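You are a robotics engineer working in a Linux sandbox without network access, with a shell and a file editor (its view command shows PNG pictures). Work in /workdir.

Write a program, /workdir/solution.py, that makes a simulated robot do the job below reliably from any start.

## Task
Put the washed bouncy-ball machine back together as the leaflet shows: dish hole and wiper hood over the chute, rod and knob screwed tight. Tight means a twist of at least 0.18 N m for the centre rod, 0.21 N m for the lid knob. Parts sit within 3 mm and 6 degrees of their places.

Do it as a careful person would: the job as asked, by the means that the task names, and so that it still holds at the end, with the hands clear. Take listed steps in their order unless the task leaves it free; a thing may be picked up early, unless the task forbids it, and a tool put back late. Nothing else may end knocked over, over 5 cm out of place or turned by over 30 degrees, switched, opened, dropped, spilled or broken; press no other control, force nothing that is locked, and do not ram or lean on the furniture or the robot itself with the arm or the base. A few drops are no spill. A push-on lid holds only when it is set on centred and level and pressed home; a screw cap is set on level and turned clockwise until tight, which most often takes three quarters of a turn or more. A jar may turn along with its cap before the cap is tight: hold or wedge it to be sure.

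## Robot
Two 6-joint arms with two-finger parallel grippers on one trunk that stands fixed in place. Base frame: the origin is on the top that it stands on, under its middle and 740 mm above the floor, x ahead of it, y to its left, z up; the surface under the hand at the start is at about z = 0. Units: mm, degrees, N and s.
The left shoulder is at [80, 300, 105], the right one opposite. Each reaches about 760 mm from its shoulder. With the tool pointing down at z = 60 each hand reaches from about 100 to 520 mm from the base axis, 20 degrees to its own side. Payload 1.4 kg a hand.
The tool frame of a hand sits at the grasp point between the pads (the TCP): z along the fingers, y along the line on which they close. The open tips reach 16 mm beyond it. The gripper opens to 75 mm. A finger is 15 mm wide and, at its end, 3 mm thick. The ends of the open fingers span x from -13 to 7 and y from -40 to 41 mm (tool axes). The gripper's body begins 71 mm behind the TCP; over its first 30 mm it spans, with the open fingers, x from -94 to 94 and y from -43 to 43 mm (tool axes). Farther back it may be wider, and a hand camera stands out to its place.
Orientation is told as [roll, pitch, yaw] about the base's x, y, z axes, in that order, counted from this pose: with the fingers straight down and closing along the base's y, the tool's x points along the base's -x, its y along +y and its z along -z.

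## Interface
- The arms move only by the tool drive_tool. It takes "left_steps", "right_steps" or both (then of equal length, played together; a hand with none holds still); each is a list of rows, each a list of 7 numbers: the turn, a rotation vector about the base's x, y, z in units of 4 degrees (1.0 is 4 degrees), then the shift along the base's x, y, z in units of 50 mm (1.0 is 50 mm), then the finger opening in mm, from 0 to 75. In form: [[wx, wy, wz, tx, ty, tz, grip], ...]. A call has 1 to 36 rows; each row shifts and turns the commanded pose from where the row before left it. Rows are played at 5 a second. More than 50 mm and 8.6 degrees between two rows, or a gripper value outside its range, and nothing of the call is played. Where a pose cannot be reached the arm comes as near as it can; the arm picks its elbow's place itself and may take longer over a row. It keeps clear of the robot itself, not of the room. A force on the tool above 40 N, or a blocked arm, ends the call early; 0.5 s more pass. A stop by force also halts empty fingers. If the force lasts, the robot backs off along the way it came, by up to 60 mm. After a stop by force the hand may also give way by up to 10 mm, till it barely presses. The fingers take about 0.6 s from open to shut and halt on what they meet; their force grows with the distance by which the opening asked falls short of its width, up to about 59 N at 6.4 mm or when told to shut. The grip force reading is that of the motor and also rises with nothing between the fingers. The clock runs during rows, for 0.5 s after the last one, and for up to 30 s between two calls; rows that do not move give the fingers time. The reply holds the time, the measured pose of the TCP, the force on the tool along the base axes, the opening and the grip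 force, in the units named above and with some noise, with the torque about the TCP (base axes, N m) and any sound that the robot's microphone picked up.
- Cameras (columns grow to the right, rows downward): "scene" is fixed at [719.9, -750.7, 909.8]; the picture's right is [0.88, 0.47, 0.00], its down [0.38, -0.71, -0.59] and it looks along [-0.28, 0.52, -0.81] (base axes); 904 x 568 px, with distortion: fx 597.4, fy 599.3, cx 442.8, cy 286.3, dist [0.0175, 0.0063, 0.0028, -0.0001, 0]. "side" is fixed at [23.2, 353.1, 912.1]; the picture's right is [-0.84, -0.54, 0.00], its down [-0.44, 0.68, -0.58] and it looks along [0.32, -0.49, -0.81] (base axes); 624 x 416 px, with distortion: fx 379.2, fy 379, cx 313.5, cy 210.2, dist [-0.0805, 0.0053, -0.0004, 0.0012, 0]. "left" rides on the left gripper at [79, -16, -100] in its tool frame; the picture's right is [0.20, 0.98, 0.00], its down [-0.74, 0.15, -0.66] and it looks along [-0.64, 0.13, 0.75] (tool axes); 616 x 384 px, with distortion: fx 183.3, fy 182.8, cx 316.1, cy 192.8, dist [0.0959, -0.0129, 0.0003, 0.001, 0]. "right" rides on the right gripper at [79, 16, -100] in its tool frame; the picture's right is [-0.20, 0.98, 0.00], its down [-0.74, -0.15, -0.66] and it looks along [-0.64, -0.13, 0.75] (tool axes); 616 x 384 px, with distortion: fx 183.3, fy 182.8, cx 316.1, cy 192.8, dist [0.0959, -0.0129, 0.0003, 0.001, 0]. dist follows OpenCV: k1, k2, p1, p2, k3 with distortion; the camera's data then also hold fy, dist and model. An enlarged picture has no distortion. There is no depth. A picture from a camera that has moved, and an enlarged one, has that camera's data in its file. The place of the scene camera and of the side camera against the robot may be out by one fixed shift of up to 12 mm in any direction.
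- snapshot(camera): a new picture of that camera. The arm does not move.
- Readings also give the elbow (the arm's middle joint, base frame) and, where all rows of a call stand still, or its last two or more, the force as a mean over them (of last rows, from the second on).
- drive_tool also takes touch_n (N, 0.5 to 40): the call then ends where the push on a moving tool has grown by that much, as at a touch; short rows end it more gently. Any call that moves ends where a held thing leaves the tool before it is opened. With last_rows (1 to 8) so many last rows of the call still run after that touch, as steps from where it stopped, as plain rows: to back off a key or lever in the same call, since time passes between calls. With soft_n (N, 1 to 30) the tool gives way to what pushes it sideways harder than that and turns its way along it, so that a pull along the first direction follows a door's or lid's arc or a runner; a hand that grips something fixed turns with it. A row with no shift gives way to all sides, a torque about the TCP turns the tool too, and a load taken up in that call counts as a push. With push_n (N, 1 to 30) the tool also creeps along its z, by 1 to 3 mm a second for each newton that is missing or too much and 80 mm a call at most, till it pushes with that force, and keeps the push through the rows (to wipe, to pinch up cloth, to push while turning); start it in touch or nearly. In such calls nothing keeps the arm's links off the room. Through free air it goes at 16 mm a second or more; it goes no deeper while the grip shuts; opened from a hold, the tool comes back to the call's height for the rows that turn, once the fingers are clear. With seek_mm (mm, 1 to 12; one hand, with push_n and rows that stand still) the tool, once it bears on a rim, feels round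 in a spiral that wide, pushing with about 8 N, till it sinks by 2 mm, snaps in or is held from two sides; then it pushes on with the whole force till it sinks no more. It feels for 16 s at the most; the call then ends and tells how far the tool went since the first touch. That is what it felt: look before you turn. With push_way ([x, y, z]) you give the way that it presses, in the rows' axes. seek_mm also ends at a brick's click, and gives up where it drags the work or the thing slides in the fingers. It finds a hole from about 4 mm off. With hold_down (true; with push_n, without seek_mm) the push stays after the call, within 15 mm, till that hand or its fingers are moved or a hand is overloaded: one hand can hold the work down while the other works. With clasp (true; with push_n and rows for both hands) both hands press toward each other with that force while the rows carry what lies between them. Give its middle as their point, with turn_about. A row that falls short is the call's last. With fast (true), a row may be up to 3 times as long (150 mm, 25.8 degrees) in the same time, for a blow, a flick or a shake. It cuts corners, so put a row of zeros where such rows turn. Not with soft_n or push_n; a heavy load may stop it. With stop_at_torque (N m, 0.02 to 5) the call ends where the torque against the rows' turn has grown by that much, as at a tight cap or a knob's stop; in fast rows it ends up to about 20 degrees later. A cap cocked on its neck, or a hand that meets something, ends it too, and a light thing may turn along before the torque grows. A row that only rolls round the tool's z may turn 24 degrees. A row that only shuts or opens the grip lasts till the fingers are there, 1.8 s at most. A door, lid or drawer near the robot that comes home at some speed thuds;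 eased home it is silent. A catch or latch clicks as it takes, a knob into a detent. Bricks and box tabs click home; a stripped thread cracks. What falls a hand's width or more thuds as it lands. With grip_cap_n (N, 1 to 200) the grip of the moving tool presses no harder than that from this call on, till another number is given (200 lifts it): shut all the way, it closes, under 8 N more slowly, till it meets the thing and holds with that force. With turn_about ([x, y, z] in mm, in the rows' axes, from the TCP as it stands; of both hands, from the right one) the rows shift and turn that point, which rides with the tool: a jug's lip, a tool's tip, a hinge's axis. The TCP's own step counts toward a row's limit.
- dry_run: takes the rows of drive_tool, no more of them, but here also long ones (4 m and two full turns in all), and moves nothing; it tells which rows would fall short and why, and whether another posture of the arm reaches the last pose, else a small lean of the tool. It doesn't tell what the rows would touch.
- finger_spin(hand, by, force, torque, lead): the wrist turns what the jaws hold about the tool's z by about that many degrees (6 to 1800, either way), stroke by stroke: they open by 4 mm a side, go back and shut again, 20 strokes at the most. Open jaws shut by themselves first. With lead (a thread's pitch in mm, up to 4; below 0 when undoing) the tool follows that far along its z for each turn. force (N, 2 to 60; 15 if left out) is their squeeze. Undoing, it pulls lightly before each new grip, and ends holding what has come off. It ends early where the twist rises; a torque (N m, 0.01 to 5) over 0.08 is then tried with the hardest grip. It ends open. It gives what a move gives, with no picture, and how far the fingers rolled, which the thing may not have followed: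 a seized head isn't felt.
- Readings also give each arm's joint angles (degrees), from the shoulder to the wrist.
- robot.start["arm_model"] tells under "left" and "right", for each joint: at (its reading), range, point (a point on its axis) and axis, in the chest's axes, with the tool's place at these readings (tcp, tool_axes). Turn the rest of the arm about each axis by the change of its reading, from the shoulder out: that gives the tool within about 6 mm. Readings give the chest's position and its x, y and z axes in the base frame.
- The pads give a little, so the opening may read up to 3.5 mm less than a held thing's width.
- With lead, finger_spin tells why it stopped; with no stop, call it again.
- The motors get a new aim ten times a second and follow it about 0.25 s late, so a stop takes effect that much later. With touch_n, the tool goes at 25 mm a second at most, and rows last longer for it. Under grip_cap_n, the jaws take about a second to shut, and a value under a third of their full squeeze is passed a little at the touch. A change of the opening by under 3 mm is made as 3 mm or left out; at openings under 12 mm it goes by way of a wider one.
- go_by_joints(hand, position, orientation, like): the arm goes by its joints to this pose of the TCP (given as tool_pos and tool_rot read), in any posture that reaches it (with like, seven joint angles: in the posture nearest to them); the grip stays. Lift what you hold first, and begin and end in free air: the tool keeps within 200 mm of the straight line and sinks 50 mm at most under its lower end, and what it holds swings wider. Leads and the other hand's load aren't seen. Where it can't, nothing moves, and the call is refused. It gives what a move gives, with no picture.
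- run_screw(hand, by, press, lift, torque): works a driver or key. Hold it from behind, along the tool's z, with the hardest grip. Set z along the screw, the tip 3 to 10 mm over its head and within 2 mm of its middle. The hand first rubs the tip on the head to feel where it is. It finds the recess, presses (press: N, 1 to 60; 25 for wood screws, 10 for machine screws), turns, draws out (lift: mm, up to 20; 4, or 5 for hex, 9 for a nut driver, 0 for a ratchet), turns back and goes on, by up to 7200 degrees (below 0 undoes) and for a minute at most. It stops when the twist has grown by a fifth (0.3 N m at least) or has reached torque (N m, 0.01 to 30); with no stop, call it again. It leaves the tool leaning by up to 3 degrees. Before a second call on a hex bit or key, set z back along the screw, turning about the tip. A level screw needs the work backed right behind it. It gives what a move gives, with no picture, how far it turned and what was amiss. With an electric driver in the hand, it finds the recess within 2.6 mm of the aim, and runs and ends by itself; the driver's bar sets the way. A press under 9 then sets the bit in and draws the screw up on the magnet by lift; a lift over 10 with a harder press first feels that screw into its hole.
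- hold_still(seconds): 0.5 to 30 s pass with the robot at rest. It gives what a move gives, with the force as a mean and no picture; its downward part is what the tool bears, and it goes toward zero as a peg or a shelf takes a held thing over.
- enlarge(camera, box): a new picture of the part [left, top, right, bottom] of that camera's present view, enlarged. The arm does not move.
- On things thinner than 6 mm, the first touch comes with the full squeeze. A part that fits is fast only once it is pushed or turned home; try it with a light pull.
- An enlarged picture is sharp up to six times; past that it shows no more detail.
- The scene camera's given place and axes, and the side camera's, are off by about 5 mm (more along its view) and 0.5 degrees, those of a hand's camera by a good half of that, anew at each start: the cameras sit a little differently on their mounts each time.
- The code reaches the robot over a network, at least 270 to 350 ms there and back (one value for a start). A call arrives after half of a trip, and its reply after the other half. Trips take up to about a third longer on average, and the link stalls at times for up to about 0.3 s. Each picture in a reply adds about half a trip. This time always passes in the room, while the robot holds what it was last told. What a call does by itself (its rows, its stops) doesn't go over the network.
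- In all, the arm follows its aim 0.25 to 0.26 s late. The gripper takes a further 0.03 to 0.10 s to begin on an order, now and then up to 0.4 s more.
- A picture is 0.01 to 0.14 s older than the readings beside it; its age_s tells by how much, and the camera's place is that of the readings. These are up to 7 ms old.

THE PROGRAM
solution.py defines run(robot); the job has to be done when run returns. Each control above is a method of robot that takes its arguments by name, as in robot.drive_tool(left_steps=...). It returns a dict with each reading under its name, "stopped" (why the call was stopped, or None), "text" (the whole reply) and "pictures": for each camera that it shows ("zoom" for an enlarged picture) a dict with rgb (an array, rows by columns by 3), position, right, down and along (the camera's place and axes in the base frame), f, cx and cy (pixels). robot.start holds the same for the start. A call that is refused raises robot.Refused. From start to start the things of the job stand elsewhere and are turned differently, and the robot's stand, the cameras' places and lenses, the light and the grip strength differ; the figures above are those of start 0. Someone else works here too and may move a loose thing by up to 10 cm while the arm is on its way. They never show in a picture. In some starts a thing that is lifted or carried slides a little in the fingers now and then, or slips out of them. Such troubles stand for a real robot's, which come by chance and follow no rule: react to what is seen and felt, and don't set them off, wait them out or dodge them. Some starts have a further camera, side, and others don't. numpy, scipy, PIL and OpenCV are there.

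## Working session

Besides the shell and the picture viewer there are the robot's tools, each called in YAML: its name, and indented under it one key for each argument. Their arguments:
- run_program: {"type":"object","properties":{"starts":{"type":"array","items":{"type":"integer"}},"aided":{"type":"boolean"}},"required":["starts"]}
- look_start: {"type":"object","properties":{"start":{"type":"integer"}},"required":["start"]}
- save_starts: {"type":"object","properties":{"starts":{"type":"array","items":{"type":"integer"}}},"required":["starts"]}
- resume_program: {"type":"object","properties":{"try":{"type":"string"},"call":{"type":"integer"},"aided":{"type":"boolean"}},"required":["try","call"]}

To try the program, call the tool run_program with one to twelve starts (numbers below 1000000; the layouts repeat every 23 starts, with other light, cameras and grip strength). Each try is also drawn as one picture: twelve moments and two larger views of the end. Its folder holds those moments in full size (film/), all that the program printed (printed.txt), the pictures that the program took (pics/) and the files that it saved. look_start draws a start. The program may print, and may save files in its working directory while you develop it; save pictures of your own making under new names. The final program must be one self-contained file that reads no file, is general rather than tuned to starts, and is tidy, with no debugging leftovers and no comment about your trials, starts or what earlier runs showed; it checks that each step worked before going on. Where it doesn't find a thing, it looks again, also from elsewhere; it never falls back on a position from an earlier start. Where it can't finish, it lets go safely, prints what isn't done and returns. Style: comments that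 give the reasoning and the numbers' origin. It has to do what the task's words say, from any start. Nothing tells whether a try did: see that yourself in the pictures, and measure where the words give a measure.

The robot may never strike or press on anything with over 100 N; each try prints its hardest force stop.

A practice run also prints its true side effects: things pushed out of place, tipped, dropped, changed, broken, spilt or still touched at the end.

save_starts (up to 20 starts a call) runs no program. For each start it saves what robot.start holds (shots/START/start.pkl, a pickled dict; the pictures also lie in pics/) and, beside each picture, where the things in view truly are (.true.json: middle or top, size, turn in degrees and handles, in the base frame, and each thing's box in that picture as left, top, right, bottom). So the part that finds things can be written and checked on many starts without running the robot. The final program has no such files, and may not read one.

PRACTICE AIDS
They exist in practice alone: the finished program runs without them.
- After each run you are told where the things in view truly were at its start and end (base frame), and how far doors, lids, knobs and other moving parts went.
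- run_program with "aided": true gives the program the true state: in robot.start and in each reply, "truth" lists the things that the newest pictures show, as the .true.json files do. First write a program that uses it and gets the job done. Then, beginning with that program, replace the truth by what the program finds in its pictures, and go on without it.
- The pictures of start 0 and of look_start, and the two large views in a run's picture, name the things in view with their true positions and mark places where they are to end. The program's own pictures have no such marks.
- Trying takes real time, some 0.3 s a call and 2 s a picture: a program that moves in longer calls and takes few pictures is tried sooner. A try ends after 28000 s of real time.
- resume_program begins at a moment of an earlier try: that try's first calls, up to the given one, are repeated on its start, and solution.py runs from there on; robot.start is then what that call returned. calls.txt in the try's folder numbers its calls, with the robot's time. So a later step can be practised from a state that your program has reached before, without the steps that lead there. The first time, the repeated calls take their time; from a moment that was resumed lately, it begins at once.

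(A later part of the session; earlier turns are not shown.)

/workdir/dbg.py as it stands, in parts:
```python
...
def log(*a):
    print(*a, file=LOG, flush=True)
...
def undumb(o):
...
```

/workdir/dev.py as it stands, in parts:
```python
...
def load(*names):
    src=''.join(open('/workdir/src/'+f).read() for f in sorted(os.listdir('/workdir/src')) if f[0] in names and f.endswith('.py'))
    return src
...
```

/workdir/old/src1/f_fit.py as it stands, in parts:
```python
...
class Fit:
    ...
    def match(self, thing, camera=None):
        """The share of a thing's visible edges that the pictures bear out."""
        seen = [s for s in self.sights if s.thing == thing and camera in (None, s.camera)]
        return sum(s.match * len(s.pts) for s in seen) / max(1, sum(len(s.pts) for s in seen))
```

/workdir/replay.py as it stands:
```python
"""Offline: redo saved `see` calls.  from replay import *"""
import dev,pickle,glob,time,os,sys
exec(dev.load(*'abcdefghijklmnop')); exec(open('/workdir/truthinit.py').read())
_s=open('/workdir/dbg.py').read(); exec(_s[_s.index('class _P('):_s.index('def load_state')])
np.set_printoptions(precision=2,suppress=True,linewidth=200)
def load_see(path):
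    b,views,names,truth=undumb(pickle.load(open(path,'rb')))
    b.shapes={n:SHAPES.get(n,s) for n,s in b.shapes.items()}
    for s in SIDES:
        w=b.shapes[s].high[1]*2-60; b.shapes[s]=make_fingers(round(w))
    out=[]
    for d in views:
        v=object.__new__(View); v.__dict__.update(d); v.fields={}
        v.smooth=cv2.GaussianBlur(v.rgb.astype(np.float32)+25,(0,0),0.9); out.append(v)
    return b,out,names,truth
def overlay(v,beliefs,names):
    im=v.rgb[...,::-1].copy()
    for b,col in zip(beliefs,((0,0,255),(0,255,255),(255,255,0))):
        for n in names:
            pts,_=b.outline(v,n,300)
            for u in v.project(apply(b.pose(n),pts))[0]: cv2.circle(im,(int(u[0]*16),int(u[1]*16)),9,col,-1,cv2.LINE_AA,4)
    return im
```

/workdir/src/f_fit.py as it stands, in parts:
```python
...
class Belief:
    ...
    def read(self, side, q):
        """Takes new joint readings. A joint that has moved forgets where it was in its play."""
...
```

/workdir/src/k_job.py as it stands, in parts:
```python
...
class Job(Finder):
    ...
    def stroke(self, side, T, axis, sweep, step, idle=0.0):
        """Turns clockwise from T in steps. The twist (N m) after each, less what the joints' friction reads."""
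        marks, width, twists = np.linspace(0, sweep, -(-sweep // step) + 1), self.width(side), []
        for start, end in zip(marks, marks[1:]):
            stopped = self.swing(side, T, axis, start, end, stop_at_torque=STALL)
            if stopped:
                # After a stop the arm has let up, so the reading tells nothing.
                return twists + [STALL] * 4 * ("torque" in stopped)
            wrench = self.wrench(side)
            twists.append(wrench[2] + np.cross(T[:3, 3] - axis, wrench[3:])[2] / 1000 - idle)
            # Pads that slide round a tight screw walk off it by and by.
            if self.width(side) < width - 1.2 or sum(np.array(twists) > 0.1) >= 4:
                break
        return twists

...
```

```bash
cd /workdir; cat > /tmp/t.py <<'EOF'
from replay import *
import re
for d in sorted(glob.glob('runs/032_*'))+sorted(glob.glob('runs/029_*')):
    fs=sorted(glob.glob(d+'/state_*.pkl'))
    n,truth,keep=pickle.load(open(fs[-1],'rb')); k=undumb(pickle.loads(keep))
    if 'knob' not in k['tight']: continue
    L=open(d+'/log.txt').read().split('\n')
    s=d[5:]
    for name in ('rod','knob'):
        i=max(j for j,l in enumerate(L) if l.startswith('>> tighten') and name in l)
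        j=next((j for j in range(i+1,len(L)) if L[j].startswith('== ')),len(L))
        st=[];cur=[]
        for l in L[i:j]:
            m=re.match(r'  #(\d+) t\d+ driv (\w) n(\d+) (\{.*\})? .*M \[(.*?), (.*?), (.*?)\] w (\S+) (.*)',l)
            if m and m[4] and 'stop_at' in m[4]: cur.append((int(m[3]),float(m[7]),bool(m[9].strip())))
            if l.startswith(' see') and cur: st.append(cur); cur=[]
        if cur: st.append(cur)
        sweep=len(st[0])*15 if len(st[0])!=5 else 65
        ang=30; first=None; firstS=None; marks=[]
        for c in st[1:]:
            nsteps=-(-sweep//(15 if c[0][0]<=8 else 60))
            for (rows,M,S) in c:
                if S:
                    firstS=firstS or ang
                else: ang+=sweep/nsteps
                if M>0.17 and not first and ang>1000: first=ang
        s+='  %s turned %d sweep %d; >.17 at %s, first S at %s, total %d'%(name,k['turned'][name],sweep,first and int(first),firstS and int(firstS),ang)
    b=k['belief']
    print(s, 'z lid %.2f globe %.2f'%(b.value['lid'][2,3],b.value['globe'][2,3]))
EOF
python3 - < /tmp/t.py; grep -n "FIRST_TURN =" src/*; sed -n 1,186p src/h_plan.py
```

```text
032_start163  rod turned 2767 sweep 120; >.17 at 2220, first S at 2415, total 2415  knob turned 1633 sweep 90; >.17 at 1320, first S at 1350, total 1470 z lid 224.37 globe 130.66
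032_start164  rod turned 2609 sweep 120; >.17 at 2370, first S at 2385, total 2505  knob turned 1693 sweep 90; >.17 at 1320, first S at 1620, total 1620 z lid 224.67 globe 131.27
032_start165  rod turned 2591 sweep 120; >.17 at 2385, first S at 2370, total 2550  knob turned 1668 sweep 90; >.17 at 1350, first S at 1500, total 1500 z lid 224.88 globe 131.33
032_start166  rod turned 2600 sweep 120; >.17 at 2385, first S at None, total 2610  knob turned 1664 sweep 90; >.17 at 1335, first S at 1530, total 1590 z lid 224.56 globe 131.13
032_start167  rod turned 2537 sweep 120; >.17 at 2385, first S at 2370, total 2490  knob turned 1657 sweep 90; >.17 at 1365, first S at None, total 1665 z lid 224.61 globe 131.27
032_start168  rod turned 2579 sweep 90; >.17 at 2370, first S at None, total 2550  knob turned 1623 sweep 90; >.17 at 1350, first S at None, total 1605 z lid 224.07 globe 130.46
032_start169  rod turned 2558 sweep 90; >.17 at 2385, first S at 2430, total 2490  knob turned 1638 sweep 90; >.17 at 1365, first S at 1470, total 1470 z lid 224.78 globe 131.46
032_start170  rod turned 2769 sweep 120; >.17 at 2370, first S at 2415, total 2415  knob turned 1693 sweep 90; >.17 at 1320, first S at 1350, total 1350 z lid 224.49 globe 130.93
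032_start171  rod turned 2598 sweep 120; >.17 at 2385, first S at None, total 2610  knob turned 1636 sweep 90; >.17 at 1305, first S at None, total 1650 z lid 223.96 globe 131.04
032_start172  rod turned 2770 sweep 120; >.17 at 2385, first S at 2415, total 2415  knob turned 1643 sweep 90; >.17 at 1350, first S at None, total 1665 z lid 224.47 globe 130.41
032_start173  rod turned 2601 sweep 120; >.17 at 2385, first S at 2460, total 2520  knob turned 1645 sweep 90; >.17 at 1335, first S at None, total 1665 z lid 224.45 globe 130.96
032_start174  rod turned 2566 sweep 65; >.17 at 2370, first S at None, total 2578  knob turned 1664 sweep 65; >.17 at 1356, first S at None, total 1668 z lid 224.38 globe 130.69
029_start151  rod turned 2552 sweep 65; >.17 at 2383, first S at None, total 2578  knob turned 1646 sweep 65; >.17 at 1395, first S at None, total 1668 z lid 224.83 globe 130.59
029_start152  rod turned 2529 sweep 120; >.17 at 2385, first S at 2490, total 2550  knob turned 1645 sweep 90; >.17 at 1380, first S at None, total 1680 z lid 224.23 globe 130.78
029_start154  rod turned 2521 sweep 120; >.17 at 2385, first S at 2535, total 2535  knob turned 1631 sweep 90; >.17 at 1335, first S at 1425, total 1605 z lid 224.15 globe 130.71
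029_start155  rod turned 2525 sweep 120; >.17 at 2385, first S at 2415, total 2535  knob turned 1631 sweep 90; >.17 at 1395, first S at 1500, total 1620 z lid 224.40 globe 130.61
029_start157  rod turned 2561 sweep 90; >.17 at 2385, first S at 2460, total 2580  knob turned 1638 sweep 90; >.17 at 1350, first S at None, total 1650 z lid 224.64 globe 131.47
029_start158  rod turned 2592 sweep 120; >.17 at 2385, first S at None, total 2610  knob turned 1639 sweep 90; >.17 at 1335, first S at None, total 1665 z lid 224.21 globe 131.06
029_start159  rod turned 2520 sweep 120; >.17 at 2385, first S at 2430, total 2490  knob turned 1652 sweep 120; >.17 at 1320, first S at 1410, total 1590 z lid 224.70 globe 131.02
029_start160  rod turned 2526 sweep 90; >.17 at 2385, first S at None, total 2550  knob turned 1646 sweep 90; >.17 at 1350, first S at None, total 1665 z lid 224.44 globe 130.70
029_start161  rod turned 2526 sweep 90; >.17 at 2190, first S at 2190, total 2340  knob turned 1639 sweep 90; >.17 at 1470, first S at None, total 1650 z lid 224.96 globe 131.01
029_start162  rod turned 2520 sweep 90; >.17 at 2400, first S at 2385, total 2535  knob turned 1622 sweep 90; >.17 at 1335, first S at 1425, total 1605 z lid 223.46 globe 130.59
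src/h_plan.py:101:FIRST_TURN = 30  # degrees by which a screw is turned into its thread before it is let go


# ---------------------------------------------------------------- grasps

LIFT = 40  # mm that a hand goes straight up or down next to a part
SIDE_FACES = {  # normals of those faces of a part's hull on which it can lie firmly; the flat parts have none
    "cup": [(0, 1, 0), (1, 0, 0)], "chute": [(1, 0, 0), (-1, 0, 0), (0, 1, 0)],
    "body": [(1, 0, 0), (-1, 0, 0), (0, 1, 0), (0, -1, 0)], "mechanism": [(0, 1, 0), (0, -0.85, -0.52), (0, -0.85, 0.52)],
    "wiper": [(0.97, 0.23, 0.13), (-0.97, 0.23, 0.13)], "rod": [(1, 0, 0.08)], "globe": [(1, 0, 0)], "knob": [(1, 0, 0)],
}
PINCHES = {  # more holds on a part that lies: the point between the pads, the part's axis along which they close, the width
    "cup": [((0, 0, 20), 0, 56), ((0, 0, 20), 1, 27.8)], "chute": [((0, 0, 14), 0, 38), ((0, 0, 9), 1, 64)],
    "mechanism": [((0, 1.45, 27), 0, 62), ((0, 1.45, 27), 2, 53.9)], "wiper": [((0, 0, 17), 2, 12)],
    "rod": [((0, 0, 32), 1, 8)], "knob": [((0, 0, 11), 1, 31.4), ((0, 0, 9.6), 2, 19.2)],
}


@functools.lru_cache(None)
def stances(name):
    """The ways in which a part may stand after a fall: upright, or on one of its broad sides."""
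    shape = SHAPES[name]
    turns = [turn(unit(np.cross(UP, down)) * np.degrees(np.arccos(-down[2]))) for down in SIDE_FACES.get(name, ())]
    return [np.eye(4)] + [pose(R, -R @ shape.middle * [1, 1, 0] - UP * (shape.corners @ R[2]).min()) for R in turns]


class Grasp:
    """The tool's pose in a part's frame, closing on a level line and leaning about that line."""

    def __init__(self, x, y, low, bearing, width, cost, lean, top):
        R = turn(UP * (bearing - 90)) @ turn([0, -lean, 0]) @ TOOL_DOWN
        tip = min(R[2] @ (7, 0, 16), R[2] @ (-3, 0, 16))
        self.T = pose(R, (x - 9 * R[0, 2], y - 9 * R[1, 2], low - tip))
        self.low, self.width, self.lean, self.cost = low, width, lean, cost + abs(lean - 5) / 30
        self.wide, self.loose = min(75.0, width + 18), max(13.0, width + 7)
        # The empty hand comes and goes from above, but from the side where the part stands far above it.
        self.away = UP * LIFT if top - low < 30 else UP * 20 - 45 * unit(R[:, 2] * [1, 1, 0])

    def off(self, share):
        return shifted(self.T, self.away * share)

    def moved(self, T):
        twin = copy.copy(self)
        twin.T, twin.away = T @ self.T, T[:3, :3] @ self.away
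        return twin


def headroom(T, tool):
    """Beside a part that lies on its side, the hand would come along the table; so it starts that much
    higher, unless one finger has to go under a wall."""
    return 25 * (1 - T[2, 2]) * (np.abs(tool[..., 2, 1]) < 0.5)


class Part:
    """seat: its place in the foot's frame. fold: in how many ways round it fits. weight: in N.

    over: the height above the seat at which it clears the machine. gates: the heights at which it
    enters a narrow place on the way down. sites: where the fingers may close, as (x, y, height of
    the fingertips, bearing of the closing line, width, cost). A screw's seat is where its thread
    begins; thread is how far it goes down from there, and tight the twist (N m) that it needs.
    """

    def __init__(self, name, seat, fold, weight, over, gates, sites, thread=0.0, tight=None):
        self.name, self.shape, self.seat, self.fold, self.weight = name, SHAPES[name], flat(*seat), fold, weight
        self.over, self.gates, self.sites, self.thread, self.tight = over, gates, sites, thread, tight
        self.turns = np.array([flat(0, 0, 0, 360 * k / fold) for k in range(fold)])

    def grasps(self):
        """Those that the open hand can reach without touching the part."""
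        flips = (0,) if self.fold % 2 == 0 and all(s[:2] == (0, 0) for s in self.sites) else (0, 180)
        grasps = [Grasp(x, y, low, bearing + flip, width, cost, lean, self.shape.high[2])
                  for x, y, low, bearing, width, cost in self.sites
                  for flip in flips for lean in (-84, -30, -20, -10, 0, 10, 20, 28, 36, 44, 52, 60, 68, 76, 84)]
        if self.name in ("body", "globe"):  # when they lie, they can only be taken by the wall, at either end
            grasps += [g.moved(pose(turn([0, 180, 0]), self.shape.high[2] * UP)) for g in grasps if g.lean > 30]
        for stance, (X, axis, width) in itertools.product(stances(self.name)[1:], PINCHES.get(self.name, ())):
            along = stance[:3, axis]
            if abs(along[2]) < 0.2:
                level = pose(turn(np.cross(UP, along) * np.degrees(along[2]))) @ stance
                (x, y, z), bearing = apply(level, X), np.degrees(np.arctan2(along[1], along[0]))
                grasps += [Grasp(x, y, z - 6, bearing + flip, width, 6, lean, z).moved(inv(level))
                           for flip in (0, 180) for lean in (-20, 0, 20, 36, 52)]
        way = lambda g: np.array([g.off(share) for share in (0, 0.2, 0.5, 1)])
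        return [g for g in grasps if min(gap_to(self.shape, np.eye(4), carried(way(g), hand_balls(side, g.loose + 2)), 3).min()
                                         for side in SIDES) > 0.5]

    @functools.lru_cache(None)
    def tools(self, sweep):
        """For each grasp and way round, the tool's poses: four for lifting, then as it turns and comes from afar."""
        way = [flat(0, 0, 0, -a) for a in (0, 0, 0, 0, *range(sweep, 0, -25))]
        return self.turns[:, None] @ np.array([[step @ g.T for step in way] + [g.off(1)] for g in self.grasps])[:, None]


def round_sites(radius, low, width, count, cost=0.0):
    angles = np.arange(count) * (360 if radius else 180) / count
    return [(radius * np.cos(np.radians(a)), radius * np.sin(np.radians(a)), low, a, width, cost) for a in angles]


ROUND = 24  # a round part is tried every 15 degrees
PITCH = 1.0  # mm that the M6 threads go down in a turn
FIRST_TURN = 30  # degrees by which a screw is turned into its thread before it is let go
PARTS = {part.name: part for part in (
    Part("foot", (0, 0, 0), 1, 8.0, LIFT, (), round_sites(0, 105, 14, 12) + round_sites(0, 75, 14, 12, 0.5)),
    Part("cup", (0, 29, 12), 2, 0.2, 30, (7,),
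         [(0, 0, 17, 0, 56, 0), (0, 0, 24, 0, 56, 0.3), (0, 6, 24, 0, 56, 0.6), (0, 12.5, 25, 90, 2.8, 1),
          (0, 0, 22, 90, 27.8, 0), (17, 0, 22, 90, 27.8, 0.6), (-17, 0, 22, 90, 27.8, 0.6)]),
    Part("chute", (0, -44.6, 12), 1, 0.6, 30, (7,),
         [(0, 5, 12, 0, 38, 0), (0, 0, 21, 0, 38, 0.3), (0, -10, 17, 0, 38, 0.6), (0, -30.75, 8, 90, 2.5, 2),
          (0, 0, 6, 90, 64, 1)]),
    Part("body", (0, 0, 12), 1, 3.0, 168, (33, 12),
         both(lambda s: (54.3 * s, 0, 76, 0, 3.4, 0)) + [(0, 54.3, 76, 90, 3.4, 0)]
         + both(lambda s: (54.3 * s, 25, 82, 0, 3.4, 1.5)) + both(lambda s: (54.3 * s, -25, 82, 0, 3.4, 1.5))),
    Part("mechanism", (0, -55.5, 56), 1, 1.7, 80, (56,),
         [(0, 1.45, 45.5, 90, 12.1, 0.5), (0, 1.45, 39, 90, 12.1, 0), (0, 1.45, 24, 0, 62, 2)]),
    # At the dish's front a fingertip could dip into the hole.
    Part("dish", (0, 0, 105), 1, 1.4, 85, (59, 7), [site for site in round_sites(57, 13, 9.1, 16) if site[3] != 270]),
    Part("wheel", (0, 0, 116), 1, 0.8, 72, (48, 13), round_sites(0, 14, 28, 12)),
    Part("wiper", (0, 0, 130), 1, 0.2, 50, (23, 12),
         [(0, 0, 11, 0, 26, 0), (0, 0, 15, 0, 26, 0.5), (0, 0, 15.5, 90, 26, 1.5), (0, -32, 4, 0, 44, 1.5)]),
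    Part("rod", (0, 0, 159.5), ROUND, 0.9, 34, (4.5,),
         [(0, 0, 5, 0, 26, 0), (0, 0, 25, 0, 8, 0.5), (0, 0, 45, 0, 8, 1), (0, 0, 70, 0, 8, 1.5)], 6.5, 0.18),
    Part("globe", (0, 0, 131), ROUND, 1.1, 152, (12,), [(55, 0, 82, 0, 4, 0), (55, 0, 87, 0, 4, 1.5), (55, 0, 91, 0, 4, 3)]),
    Part("lid", (0, 0, 224), ROUND, 1.0, 64, (44, 6), [(0, 0, 20.5, 0, 36, 0)]),
    Part("knob", (0, 0, 260), ROUND, 0.5, 36, (8,), [(0, 0, 7, 0, 31.4, 0)], 4, 0.21),
)}


class Stand:
    """A part standing at T: what each grasp costs there, with the hand going straight up by lift
    and turning clockwise by sweep. space(side, opening) gives the room to move in."""

    def __init__(self, part, T, linkages, space, lift=LIFT, sweep=0, opening="wide"):
        self.part, self.T, self.space, self.opening, self.checked = part, T, space, opening, {}
        tools, self.q, self.bound = T @ part.tools(sweep), {}, {}
        tools[:, :, :4, 2, 3] += np.linspace(0, lift, 4)
        tools[:, :, -1, 2, 3] += headroom(T, tools[:, :, -1])
        for side in SIDES:
            self.q[side], room = linkages[side].joints(tools)
            # Most grasps fail on the table alone, which is quick to tell.
            hands = np.array([hand_balls(side, getattr(g, opening))[::3] for g in part.grasps])[:, None]
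            over_table = ((hands[..., :3] * tools[:, :, :1, 2, :3]).sum(-1) - hands[..., 3]).min(-1) + tools[:, :, 0, 2, 3]
            room = room.min(-1)
            self.bound[side] = np.where((room > 4) & (over_table > 1), np.maximum(0, 14 - room) / 4, np.inf)

    def least(self, side):
        return self.bound[side].min(1)

    def best(self, side, g):
        """(cost, way round) of a grasp, once the room it needs has been checked."""
        if (side, g) not in self.checked:
            best, space = (np.inf, 0), self.space(side, getattr(self.part.grasps[g], self.opening))
            for k in np.argsort(self.bound[side][g]):
                if self.bound[side][g, k] >= best[0] - 0.2:
                    break
                gap = space.gap(self.q[side][g, k], 12).min()
                if gap > 1:
                    best = min(best, (self.bound[side][g, k] + max(0, 9 - gap) / 4 + max(0, 3.5 - gap), k))
            self.checked[side, g] = best
        return self.checked[side, g]

    def costs(self):
        return {side: np.array([self.best(side, g)[0] for g in range(len(self.part.grasps))]) for side in SIDES}

    def choose(self, before, limit=np.inf):
        """The cheapest (cost, side, grasp) here, given what each grasp has cost before."""
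        best = None
        for bound, side, g in sorted((c, side, g) for side in SIDES for g, c in enumerate(before[side] + self.least(side))):
            if bound >= limit:
                break
            cost = before[side][g] + self.best(side, g)[0]
            if cost < limit:
                limit, best = cost, (cost, side, g)
        return best

    def place(self, side, g):
        """The turn of the part under which that grasp is best."""
        return self.part.turns[self.best(side, g)[1]]


class Leg:
    """One carry: the arm, the grasp, how the part is turned for it at either end, and the spot on the
    table where it goes (None for its seat). With a sweep, it is the turning of a screw in such strokes."""

    def __init__(self, part, cost, side, g, take, put=None, spot=None, sweep=0):
        self.part, self.side, self.g, self.take, self.put, self.spot = part, side, g, take, put, spot
        self.name, self.grasp, self.cost, self.sweep = part.name, part.grasps[g], cost, sweep
```

```bash
cd /workdir; cat > /tmp/t.py <<'EOF'
import sys,re,pickle,glob,numpy as np
for d in ['runs/023_start73','runs/025_start104']:
    L=open(d+'/log.txt').read().split('\n')
    marks={}
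    for i,l in enumerate(L):
        m=re.match(r'>> (release|tighten|pick) #(\d+) (rod|knob|globe)',l)
        if m: marks.setdefault((m[1],m[3]),int(m[2])); 
    print(marks)
    k=marks['release','rod']
    S=[(int(f[-8:-4]),pickle.load(open(f,'rb'))[3]) for f in sorted(glob.glob(d+'/v/*.pkl')) if int(f[-8:-4])>=k]
    kn=np.r_[0,np.cumsum(-((np.diff([t['rod']['yaw'] for n,t in S])+300)%360-300))]
    ev=[(n,'[r%d %d-%d w%d z%d f%d]'%(q,*t['rod']['foot_top_z'],(t['wiper']['yaw']-t['foot']['yaw']+180)%360-180,t['wiper']['centre'][2]-140,t['foot']['yaw'])) for (n,t),q in zip(S,kn)]
    for l in L:
        m=re.match(r'  #(\d+) t\d+ driv (\w) n(\d+) (\{.*\})? .*M \[(.*?), (.*?), (.*?)\] w (\S+) (.*)',l)
        if m and m[4] and 'stop_at' in m[4]: ev.append((int(m[1]),'%d%s'%(round(100*float(m[7])),'S' if m[9].strip() else '')))
    ev.sort()
    n0=[n for (n,t),q in zip(S,kn) if q>2100][0]
    out=[]
    for n,s in ev:
        if n0<=n<marks['pick','globe']+30 and (not out or s!=out[-1] or s[0]!='['): out.append(s)
    print(d[5:],' '.join(out))
    print([s for n,s in ev if n<n0 and s[0]=='['][:40:2])
EOF
python3 - < /tmp/t.py; grep -il "crack" runs/0[23]*/log.txt; grep -h -o "heard[^|]*\|sound[^|]*" runs/032*/log.txt | sort | uniq -c | head
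```

```text
{('pick', 'rod'): 393, ('release', 'rod'): 428, ('tighten', 'rod'): 434, ('pick', 'globe'): 591, ('release', 'globe'): 624, ('pick', 'knob'): 671, ('release', 'knob'): 711, ('tighten', 'knob'): 716}
023_start73 [r2176 153-269 w-2 z2 f-178] -3 3 3 8 12 4 2 0 [r2294 153-269 w-6 z2 f-178] 44 14 22 17 20 19 18 13 [r2410 153-268 w-6 z1 f-178] 73 22 20 19 17 26 18 35 [r2516 153-268 w-7 z1 f-178]
['[r0 159-275 w0 z2 f-178]', '[r27 159-275 w0 z2 f-178]', '[r27 159-275 w0 z2 f-178]', '[r27 159-275 w0 z2 f-178]', '[r267 159-274 w0 z2 f-178]', '[r506 158-273 w0 z2 f-178]', '[r745 157-273 w0 z2 f-178]', '[r984 157-272 w0 z2 f-178]', '[r1222 156-271 w0 z2 f-178]', '[r1460 155-271 w0 z2 f-178]', '[r1698 155-270 w0 z2 f-178]', '[r1938 154-270 w-4 z2 f-178]']
{('pick', 'rod'): 534, ('release', 'rod'): 565, ('tighten', 'rod'): 572, ('pick', 'globe'): 1064, ('release', 'globe'): 1094, ('pick', 'knob'): 1142, ('release', 'knob'): 1168, ('tighten', 'knob'): 1175}
025_start104 [r2188 153-269 w-2 z2 f180] 8 4 6 2 5 3 -2 1 [r2308 153-268 w-6 z2 f180] 11 7 6 47 33 25 [r2367 153-268 w-6 z1 f180] 1S [r2366 153-268 w-6 z1 f180] -7S [r2367 153-268 w-5 z1 f180] 5S [r2366 153-268 w-5 z1 f180] 0S [r2366 153-268 w-5 z1 f180] -9S [r2367 153-268 w-5 z1 f180] 1S [r2367 153-268 w-5 z1 f180] -1S [r2367 153-268 w-5 z1 f180] -11S [r2367 153-268 w-5 z1 f180] -11S [r2367 153-268 w-5 z1 f180] -2S [r2367 153-268 w-5 z1 f180] 2S [r2367 153-268 w-4 z1 f180] 52 25 31 79 [r2367 153-268 w-5 z1 f180] -18S [r2367 153-268 w-5 z1 f180] -15S [r2367 153-268 w-4 z1 f180] 3S [r2366 153-268 w-4 z1 f180] -3S [r2367 153-268 w-4 z1 f180] -7S [r2367 153-268 w-4 z1 f180] -4S [r2366 153-268 w-4 z1 f180] -2S [r2367 153-268 w-4 z1 f180] 41 33 34 45 [r2367 153-268 w-4 z1 f180] -3S [r2366 153-268 w-4 z1 f180] 4S [r2366 153-268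 w-4 z1 f180] 48 44 31 70 [r2367 153-268 w-4 z1 f180] -6S [r2367 153-268 w-4 z1 f180] -2S [r2366 153-268 w-3 z1 f180] -7S [r2366 153-268 w-3 z1 f180] 39 39 30 58 [r2367 153-268 w-4 z1 f180] -3S [r2367 153-268 w-4 z1 f180] -5S [r2366 153-268 w-3 z1 f180] -3S [r2366 153-268 w-3 z1 f180] 0S [r2365 153-268 w-3 z1 f180] 2S [r2365 153-268 w-3 z1 f180] 64 35 37 36 [r2367 153-268 w-3 z1 f178] 39 30 40 37 [r2370 153-268 w-3 z1 f175] -11S [r2369 153-268 w-3 z1 f175] -3S [r2369 153-268 w-3 z1 f175] 47 46 33 28 [r2374 153-268 w-3 z1 f172] 44 35 40 23 [r2377 153-268 w-3 z1 f169]
['[r0 159-275 w0 z2 f180]', '[r27 159-275 w0 z2 f180]', '[r27 159-275 w0 z2 f180]', '[r27 159-275 w0 z2 f180]', '[r27 159-275 w0 z2 f180]', '[r146 159-274 w0 z2 f180]', '[r268 159-274 w0 z2 f180]', '[r387 158-274 w0 z2 f180]', '[r507 158-273 w0 z2 f180]', '[r748 157-273 w0 z2 f180]', '[r748 157-273 w0 z2 f180]', '[r868 157-272 w0 z2 f180]', '[r989 157-272 w0 z2 f180]', '[r989 157-272 w0 z2 f180]', '[r989 157-272 w0 z2 f180]', '[r1109 156-272 w0 z2 f180]', '[r1228 156-271 w0 z2 f180]', '[r1349 156-271 w0 z2 f180]', '[r1588 155-270 w0 z2 f180]', '[r1709 155-270 w0 z2 f180]']
      2 heard: thud 
```

```bash
cd /workdir; grep -n "" runs/023_start73/log.txt | awk -F'#' '{split($2,a," "); if (a[1]>=560 && a[1]<=592) print}' | cut -c1-230 | sed 's/stop_at_torque/sat/'; cat runs/023_start73/printed.txt | tail; grep -h "heard" -r runs/*/log.txt | cut -c1-100 | sort | uniq -c | sort -rn | head; sed -n 1,5p runs/032_start170/calls.txt | cut -c1-300
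```

```text
691:  #560 t1392 driv r n7 {'sat': 0.6} [365.7, -179.1, 181.3] F [-2.1, -3.6, -3.1] M [-0.02, 0.01, 0.12] w 25.2  
692:  #561 t1394 driv r n7 {'sat': 0.6} [366.3, -176.4, 178.9] F [0.0, -1.1, -0.5] M [-0.06, 0.08, 0.04] w 25.2  
693:  #562 t1396 driv r n7 {'sat': 0.6} [367.4, -173.6, 175.4] F [0.6, -1.3, -0.8] M [-0.12, 0.1, 0.02] w 25.2  
694:  #563 t1399 driv r n7 {'sat': 0.6} [368.7, -171.4, 171.5] F [-0.6, -1.3, -0.4] M [-0.03, 0.14, 0.0] w 25.2  
695:  #564 t1400 driv r n3  [369.0, -171.6, 171.9] F [0.0, -0.5, 0.2] M [0.01, 0.03, 0.04] w 44.4  
696:  #565 t1408 driv r n33  [373.5, -195.0, 173.3] F [-0.1, 0.5, -0.4] M [-0.02, 0.04, -0.03] w 44.4  
697: see #566 right 0.7s foot 0.00/0 err[-1.9  4.9  0.3] yaw-1.1 tilt0.2/0.0; dish 0.73/252; whee 0.91/149; wipe!! 0.56/293; rod 0.91/135 
698:  #567 t1411 driv r n3  [374.9, -195.1, 173.5] F [-1.0, 0.4, -0.3] M [-0.02, -0.03, 0.0] w 25.2  
699:  #568 t1414 driv r n7 {'sat': 0.6} [371.2, -192.9, 177.4] F [0.3, -4.2, 3.0] M [-0.07, 0.4, 0.44] w 24.7  
700:  #569 t1416 driv r n7 {'sat': 0.6} [368.6, -190.3, 180.3] F [1.5, -1.3, 1.0] M [-0.05, 0.08, 0.14] w 24.7  
701:  #570 t1418 driv r n7 {'sat': 0.6} [366.7, -186.8, 181.8] F [0.8, -1.6, 1.5] M [-0.02, 0.07, 0.22] w 24.7  
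702:  #571 t1420 driv r n7 {'sat': 0.6} [365.5, -183.2, 182.1] F [1.5, -1.5, 0.9] M [0.02, 0.18, 0.17] w 24.7  
703:  #572 t1423 driv r n7 {'sat': 0.6} [364.9, -179.5, 180.6] F [-2.0, -2.1, 0.4] M [0.08, -0.03, 0.2] w 24.7  
704:  #573 t1425 driv r n7 {'sat': 0.6} [365.1, -176.0, 178.2] F [-0.7, -1.3, -0.2] M [-0.03, 0.08, 0.19] w 24.7  
705:  #574 t1428 driv r n7 {'sat': 0.6} [366.1, -172.7, 174.8] F [-1.0, -2.3, 0.0] M [0.03, 0.05, 0.18] w 24.7  
706:  #575 t1430 driv r n7 {'sat': 0.6} [368.2, -171.0, 171.2] F [1.1, -1.3, 0.6] M [-0.07, 0.31, 0.13] w 24.7  
707:  #576 t1431 driv r n3  [368.5, -172.4, 172.7] F [-1.5, 0.0, 0.0] M [0.07, 0.01, 0.03] w 43.7  
708:  #577 t1439 driv r n33  [371.9, -194.7, 173.1] F [-1.0, 1.4, -1.3] M [-0.02, 0.02, -0.02] w 43.7  
709: see #578 right 1.0s foot 0.00/0 err[-1.9  4.9  0.3] yaw-1.1 tilt0.2/0.0; dish 0.73/253; whee 0.86/144; wipe!! 0.38/311; rod 0.91/135 
710:  #579 t1442 driv r n3  [375.2, -195.2, 173.4] F [-0.8, -0.6, -0.7] M [0.04, -0.04, 0.05] w 25.2  
711:  #580 t1445 driv r n7 {'sat': 0.6} [371.7, -192.1, 177.1] F [1.9, -2.3, 0.6] M [0.03, 0.15, 0.73] w 25.4  
712:  #581 t1447 driv r n7 {'sat': 0.6} [368.9, -189.8, 180.1] F [0.6, -2.6, 2.2] M [0.05, 0.02, 0.22] w 25.0  
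713:  #582 t1450 driv r n7 {'sat': 0.6} [367.0, -186.5, 181.7] F [0.2, -1.3, 1.5] M [0.03, 0.0, 0.2] w 25.0  
714:  #583 t1452 driv r n7 {'sat': 0.6} [365.9, -183.0, 181.9] F [2.8, -0.9, 1.3] M [-0.08, 0.23, 0.19] w 25.0  
715:  #584 t1454 driv r n7 {'sat': 0.6} [365.7, -180.3, 180.5] F [-0.7, -0.4, -2.4] M [0.09, -0.15, 0.17] w 25.0  
716:  #585 t1456 driv r n7 {'sat': 0.6} [365.4, -175.5, 178.0] F [0.7, -1.9, -0.5] M [0.07, 0.12, 0.26] w 25.0  
717:  #586 t1459 driv r n7 {'sat': 0.6} [366.8, -173.0, 174.7] F [0.5, -1.8, -0.1] M [-0.1, -0.04, 0.18] w 25.0  
718:  #587 t1462 driv r n7 {'sat': 0.6} [370.1, -171.9, 171.0] F [1.6, -3.2, 0.9] M [0.19, 0.07, 0.35] w 25.2  
719:  #588 t1464 driv r n3  [369.3, -172.7, 172.0] F [0.6, -2.1, -0.9] M [0.03, 0.0, 0.06] w 44.2  
720:  #589 t1472 driv r n34  [372.5, -194.9, 172.8] F [-1.1, 0.4, -1.0] M [-0.04, 0.0, -0.04] w 44.2  
721: see #590 right 1.1s foot 0.00/0 err[-1.8  4.9  0.3] yaw-1.1 tilt0.2/0.0; dish 0.72/250; whee 0.85/142; wipe!! 0.32/292; rod 0.93/133 
722:  #591 t1477 driv r n12  [358.5, -241.6, 189.8] F [-0.4, 1.4, -1.1] M [-0.02, -0.03, -0.01] w 44.2  
723:   rod TRUE [-0.7  0.  -0.5] yaw 3 tilt 0 (#591)
725:>> next_leg #591
727:== LEG #591 globe right g 6 lean 52 low 82 w 4 cost 1.6 seat 0s
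728:>> pick #591 globe
729:>> approach #591 right  globe
730:  #592 t1480 driv r n10  [356.7, -240.5, 352.4] F [0.5, 0.6, -0.4] M [-0.03, 0.01, -0.02] w 22.1  
The machine is together, with rod and knob tight.
      1      TEXT right hand out of reach, approached as far as the arm can: row 1 (row 1: the arm can't tak
      1      TEXT heard: thud | stopped in row 36 (right hand): the held thing left the tool; the commanded 
      1      TEXT heard: thud | stopped in row 23 (left hand): the held thing left the tool; the commanded p
      1      TEXT heard: thud | stopped in row 21 (left hand): the held thing left the tool; the commanded p
      1      TEXT heard: thud | stopped in row 10 (right hand): the held thing left the tool; the commanded 
1 3.4 s drive_tool
2 7.6 s drive_tool
3 10.8 s drive_tool
4 15.1 s drive_tool
5 15.5 s enlarge
```

```bash
cd /workdir; cat src/j_room.py; cat prog_full.py; cat mk.py; cat ed.py
```

```text
# ---------------------------------------------------------------- looking and moving about

SEEN, SURE = 0.43, 0.75  # share of edges found: chance gives up to about 0.4, a true fit 0.5 to 0.95
SHIFT = 100  # mm by which someone may move a thing


PARKED, PEERING = (-25, 68, 80), (-15, 82, 84)  # shoulder, elbow and wrist: out of the way, and looking at the table


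def folded(side, outward=55, roll=0, bends=PARKED):
    """An arm folded up high over its base, turned that far toward its own side."""
    sign = 1.0 if side == "left" else -1.0
    return np.array([sign * outward, *bends, 0, sign * roll])


class Scout(Rig):
    def __init__(self, robot):
        super().__init__(robot)
        self.machine = ["foot"]
        self.table = box(0, 800, -700, 700, -100, 100)  # till the things on it are known

    def group(self, name):
        """The things that move with this one."""
        return list(self.machine) if name in self.machine else [name]

    def envelope(self, name):
        """Corners of the hull round a thing and all that moves with it, in its own frame."""
        X = np.vstack([SHAPES[name].corners] + [apply(self.belief.value[n], SHAPES[n].corners) for n in self.group(name)[1:]])
        return X[ConvexHull(X).vertices]

    def loose(self):
        """What stands on the table; the foot stands for all that is on it."""
        return [n for n in self.belief.shapes if self.belief.parent[n] is None]

    def seated(self, part, short=0):
        """Is it within the task's 3 mm and 6 degrees, or that many mm short of it? Sideways the look is rough,
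        but a part can only be down this far inside its guides, and they leave it less than 2 mm of play."""
        T = self.belief.pose(part.name, "foot")
        miss = (T - part.seat)[:3, 3]
        return (norm(miss[:2]) < 5 and -2.2 < miss[2] < 2.2 + short and tilt_of(T) < 3.5
                and (part.fold == ROUND or abs(wrap(yaw_of(T), 360 / part.fold)) < 4.5))

    def note_table(self):
        """Whatever lies between the things and the robot's bases is surely table."""
        X = np.vstack([apply(self.belief.pose(n), SHAPES[n].corners) for n in self.loose()] + list(BASE.values()))
        self.table = Hull([(x, y, z) for x, y, _ in X for z in (-100, 100)])

    def around(self, names, camera):
        """Points round these things, as far out as they may be off."""
        belief = self.belief
        doubt = max(np.sqrt(np.trace(belief.cov(n, camera + " eye")[3:, 3:])) for n in names)
        X = np.vstack([apply(belief.pose(n), belief.shapes[n].corners) for n in names])
        return np.vstack([X + d for d in np.vstack([np.eye(3), -np.eye(3)]) * (3 + 2 * doubt)])

    def judge(self, belief, views, names, wide=True):
        """The belief fitted to pictures, the share of each thing's edges that the best of them bears out, and
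        a merit for choosing between two fits, in which a bold outline counts for more than a faint seam."""
        trial, sights = belief.fitted(views, names, wide)
        scores, merits = {}, {}
        for view, name in itertools.product(views, names):
            # The machine is judged as a whole, since most of its parts show little.
            mine = [s for s in sights if s.view is view and s.thing in (self.group(name) if name == "foot" else [name])]
            count = sum(len(s.pts) for s in mine)
            if count > 25:
                # Glass shows only some of its edges, by chance as well as in a true fit.
                score = sum(len(s.pts) * s.match for s in mine) / count * (1.4 if belief.shapes[name].clear else 1)
                scores[name] = max(scores.get(name, 0), score)
                merits[name] = merits.get(name, 0) + score + sum(len(s.pts) * s.bold for s in mine) / count
        return trial, scores, merits

    def refit(self, views, names):
        """The wide search may be drawn to a shadow, so after a poor fit things are also fitted from where they
        are. The first of several pictures leads the search, so they are also tried the other way round."""
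        best, several = self.judge(self.belief, views, names), len(views) > 1
        if several or min(best[1].values(), default=1) <= SURE:
            for order, wide in [(views, False)] + several * [(views[::-1], True)]:
                other = self.judge(self.belief, order, names, wide)
                if sum(other[2].get(n, 0) - merit for n, merit in best[2].items()) > 0.05:
                    best = other
        return best

    def jolt(self, belief, name, size=1):
        """Allows for a slide between the pads, or for a nudge on the table."""
        side = belief.parent[name]
        R = axes_of(belief.pose(side))
        belief.blur(name, size ** 2 * (R @ np.diag(np.square([1, 5, 2, 7, 0.3, 7])) @ R.T if side else spread(0.03, 4, 4, 0.1)))

    def forget(self, name):
        self.belief.attach(name, None)
        self.belief.shapes.pop(name, None)

    def see(self, view, names, keep=True, more=()):
        """Fits things to a picture, or to more at once. Those that aren't borne out are left as they were.

        Tells for each whether it is there, or None where too little of it is in sight.
        """
        for name in set(names) - set(SIDES):
            self.belief.blur(name, spread(0.03, 0.08, 0.08, 0.03))
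        views = [*more, view]
        trial, scores, merits = self.refit(views, names)
        parent = self.belief.parent
        weak = [n for n in scores if n in PARTS and (parent[n] in SIDES or parent[n] is None and scores[n] < SURE)]
        if weak and keep:
            shaken = self.belief.copy()
            for name in weak:
                self.jolt(shaken, name)
            _, second, better = self.judge(shaken, views, names)
            weak = [n for n in weak if second.get(n, 0) > SEEN and better[n] > merits[n] + 0.1]
            for name in weak:
                self.jolt(self.belief, name)
            if weak:
                trial, scores, _ = self.refit(views, names) if more else self.judge(self.belief, views, names)
        there = {n: bool(scores[n] > SEEN) if n in scores else None for n in names}
        if keep:
            right = [n for n in names if there[n] and not (n in self.machine and there.get("foot") is False)]
            if right:
                self.belief = trial if False not in there.values() else self.refit(views, right)[0]
        return there

    def look(self, camera, names, X=None):
        return self.see(self.photo(camera, self.around(names, camera) if X is None else X), names)

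    def cameras(self, side=None):
        """This hand's camera first, then the fixed ones; a parked hand looks away from the work."""
        cameras = [camera for camera in self.lenses if camera not in SIDES or not self.parked(camera)]
        return sorted(cameras, key=lambda camera: (camera != side, camera in SIDES))

    def in_sight(self, camera, names):
        """The share of these things that a camera could see now."""
        return self.belief.in_view(self.masked(View(camera + " eye", self.lenses[camera])), names)

    def space(self, side, opening, zones={}):
        """The room for an arm and its load."""
        belief, mate = self.belief, SIDES[side == "left"]
        load = (self.held.part.shape, belief.value[self.held.name]) if self.holds(side) else None
        return Space(belief.linkage(side), {**self.things(), **zones}, opening, arm_balls(mate, self.frames(mate)), load)

    def things(self, without=()):
        belief = self.belief
        without = (*SIDES, *without, *(m for n in belief.shapes if belief.parent[n] in SIDES for m in self.group(n)))
        things = {n: (shape, belief.pose(n), 0 if n in self.machine else 2 if n in PARTS else 4)
                  for n, shape in belief.shapes.items() if n not in without}
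        if "leaflet" in things:
            things["wall"] = (WALL, belief.pose("leaflet"), 0)
        return things

    def wary_space(self, side):
        """The room that is left wherever a part may have been moved to meanwhile."""
        zones = {}
        for name in set(self.loose()) & set(PARTS):
            T = flat(*self.belief.pose(name)[:2, 3])
            X = apply(inv(T) @ self.belief.pose(name), self.envelope(name))
            zones[name + " zone"] = (pillar(round(np.hypot(*X[:, :2].T).max() + SHIFT, -1), round(X[:, 2].max(), -1)), T, -10)
        if not set(PARTS) <= set(self.belief.shapes):
            zones["unknown zone"] = (pillar(1000, SHAPES["foot"].high[2]), np.eye(4), 0)
        return self.space(side, self.grip[side] or self.width(side), zones)

    def travel(self, side, q, wary=False):
        if np.abs(q - self.belief.q[side]).max() < 1:
            return
        near = self.space(side, self.grip[side] or self.width(side))
        for space, keep in [(self.wary_space(side), 20)] * wary + [(near, 25), (near, 10)]:
            corners = space.route(self.belief.q[side], q, self.rng, keep)
            if corners is not None:
                stopped = self.follow(side, corners)
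                if stopped:
                    raise Trouble("the %s arm was stopped on its way: %s" % (side, stopped))
                return
        raise Trouble("no free way for the %s arm" % side)

    def above(self, side, T, target=None):
        """Joint angles of a safe pose over T, if possible with the target well inside the hand's picture."""
        out = unit((T[:3, 3] - BASE[side]) * [1, 1, 0])
        # High up, the arm can only point outward.
        moves = np.array([(up, lean, back) for up in range(0, 320, 20) for lean in range(-40, 61, 10)
                          for back in range(-80, 241, 40)], float)
        poses = np.array([twisted(T, np.r_[np.cross(out, UP) * lean, UP * up - out * back]) for up, lean, back in moves])
        cost = np.abs(moves) @ [1, 2, 1.2]
        if target is not None:
            eyes = poses @ self.belief.value[side + " eye"]
            x = np.einsum("nij,ni->nj", eyes[:, :3, :3], target - eyes[:, :3, 3])
            cost += 15 * np.maximum(0, np.degrees(np.arctan2(np.abs(x[:, :2]), x[:, 2:])) - [45, 32]).sum(1)
        q, room = self.belief.linkage(side).joints(poses[np.argsort(cost)])
        space, q = self.wary_space(side), q[room > 6]
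        for i in range(0, len(q), 30):
            free = np.flatnonzero(space.gap(q[i:i + 30]) > 22)
            if len(free):
                return q[i + free[0]]
        return None

    def rise(self, side, name=None):
        q = self.above(side, self.belief.pose(side), name and self.belief.pose(name)[:3, 3])
        if q is not None:
            self.travel(side, q)

    def wake(self):
        """Nothing is known of the table yet, so the hands first go straight up, above all but the leaflet."""
        for side in SIDES:
            T = self.belief.pose(side)
            out = unit((T[:3, 3] - BASE[side]) * [1, 1, 0])
            self.glide(side, twisted(T, np.r_[np.cross(out, UP) * 35, UP * (250 - T[2, 3])]), pace=15)
            self.follow(side, [self.belief.q[side], folded(side)])

    def parked(self, side):
        return np.abs(self.belief.q[side] - folded(side)).max() < 5

    def park(self, side):
        if not self.parked(side):
            self.rise(side)
            self.travel(side, folded(side), wary=True)
_spot = Finder.spot
def spot(self, camera, names):
    t0 = time.process_time(); n0 = self.robot.n
    missing = _spot(self, camera, names)
    log('>> spot #%d-%d %s %.0fs' % (n0, self.robot.n, camera, time.process_time() - t0), 'missing', [m[:4] for m in missing],
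        '| found', '; '.join(n[:4] + ' ' + (true_err(self, n, True)) for n in names if n not in missing))
    return missing
Finder.spot = spot
_next = Job.next_leg
def next_leg(self):
    save_state(self, '%04d' % self.robot.n); t0 = time.process_time()
    leg = _next(self)
    if leg: log('== LEG #%d' % self.robot.n, leg.name, leg.side, 'g', leg.g, 'lean', leg.grasp.lean, 'low', leg.grasp.low, 'w', leg.grasp.width, 'cost %.1f' % leg.cost,
        'sweep %d' % leg.sweep if leg.sweep else 'seat' if leg.spot is None else np.r_[leg.spot[:2, 3], yaw_of(leg.spot)].round(), '%.0fs' % (time.process_time() - t0))
    return leg
Job.next_leg = next_leg
_survey = Job.survey
def survey(self):
    _survey(self)
    log('== SURVEY', '; '.join(n[:4] + ' ' + true_err(self, n, True) for n in self.loose() if n in SHAPES))
Job.survey = survey
_run = run
def run(robot):
    SAVE['views'] = START >= 0
    try: _run(Spy(robot))
    except Exception:
        log(traceback.format_exc()); print('ERR', traceback.format_exc().split('\n')[-2][-100:])
_seek = Finder.seek
def seek(self, camera, name, hints):
    t0 = time.process_time(); n0 = self.robot.n
    score, belief = _seek(self, camera, name, hints)
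    T = belief.pose(name) if belief else np.eye(4)
    log('>> seek #%d-%d %s %s %.0fs score %.2f' % (n0, self.robot.n, camera, name, time.process_time() - t0, score), apply(T, SHAPES[name].middle).round(), 'yaw %.0f tilt %.0f' % (yaw_of(T), tilt_of(T)),
        'truth', {k: v for k, v in self.robot.truth.get(name, {}).items() if k in ('centre', 'yaw', 'tilt')})
    return score, belief
Finder.seek = seek
_mis = Finder.misjudged
def misjudged(self, view, name):
    before = self.lead.get(name, 1); r = _mis(self, view, name)
    if before <= 0.1: log('>> misjudged #%d %s %s lead %.3f -> %.3f' % (self.robot.n, view.camera[:-4], name, before, self.lead.get(name, 1)), r)
    return r
Finder.misjudged = misjudged
import sys,dev
src=dev.load(*'abcdefghijklmnop')
if len(sys.argv)>1: src+=open('/workdir/truthinit.py').read()+open('/workdir/dbg.py').read()+open(sys.argv[1]).read()
compile(src,'solution.py','exec')
open('/workdir/solution.py','w').write(src)
print(len(src.split('\n')),'lines')
def sub(p,*pairs):
    s=open('/workdir/src/'+p+'.py').read()
    for a,b in zip(pairs[::2],pairs[1::2]):
        assert s.count(a)==1,(p,a,s.count(a))
        s=s.replace(a,b)
    open('/workdir/src/'+p+'.py','w').write(s)
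def between(p,a,b,new):
    s=open('/workdir/src/'+p+'.py').read(); i=s.index(a); k=s.index(b,i) if b else len(s)
    open('/workdir/src/'+p+'.py','w').write(s[:i]+new+s[k:])
```

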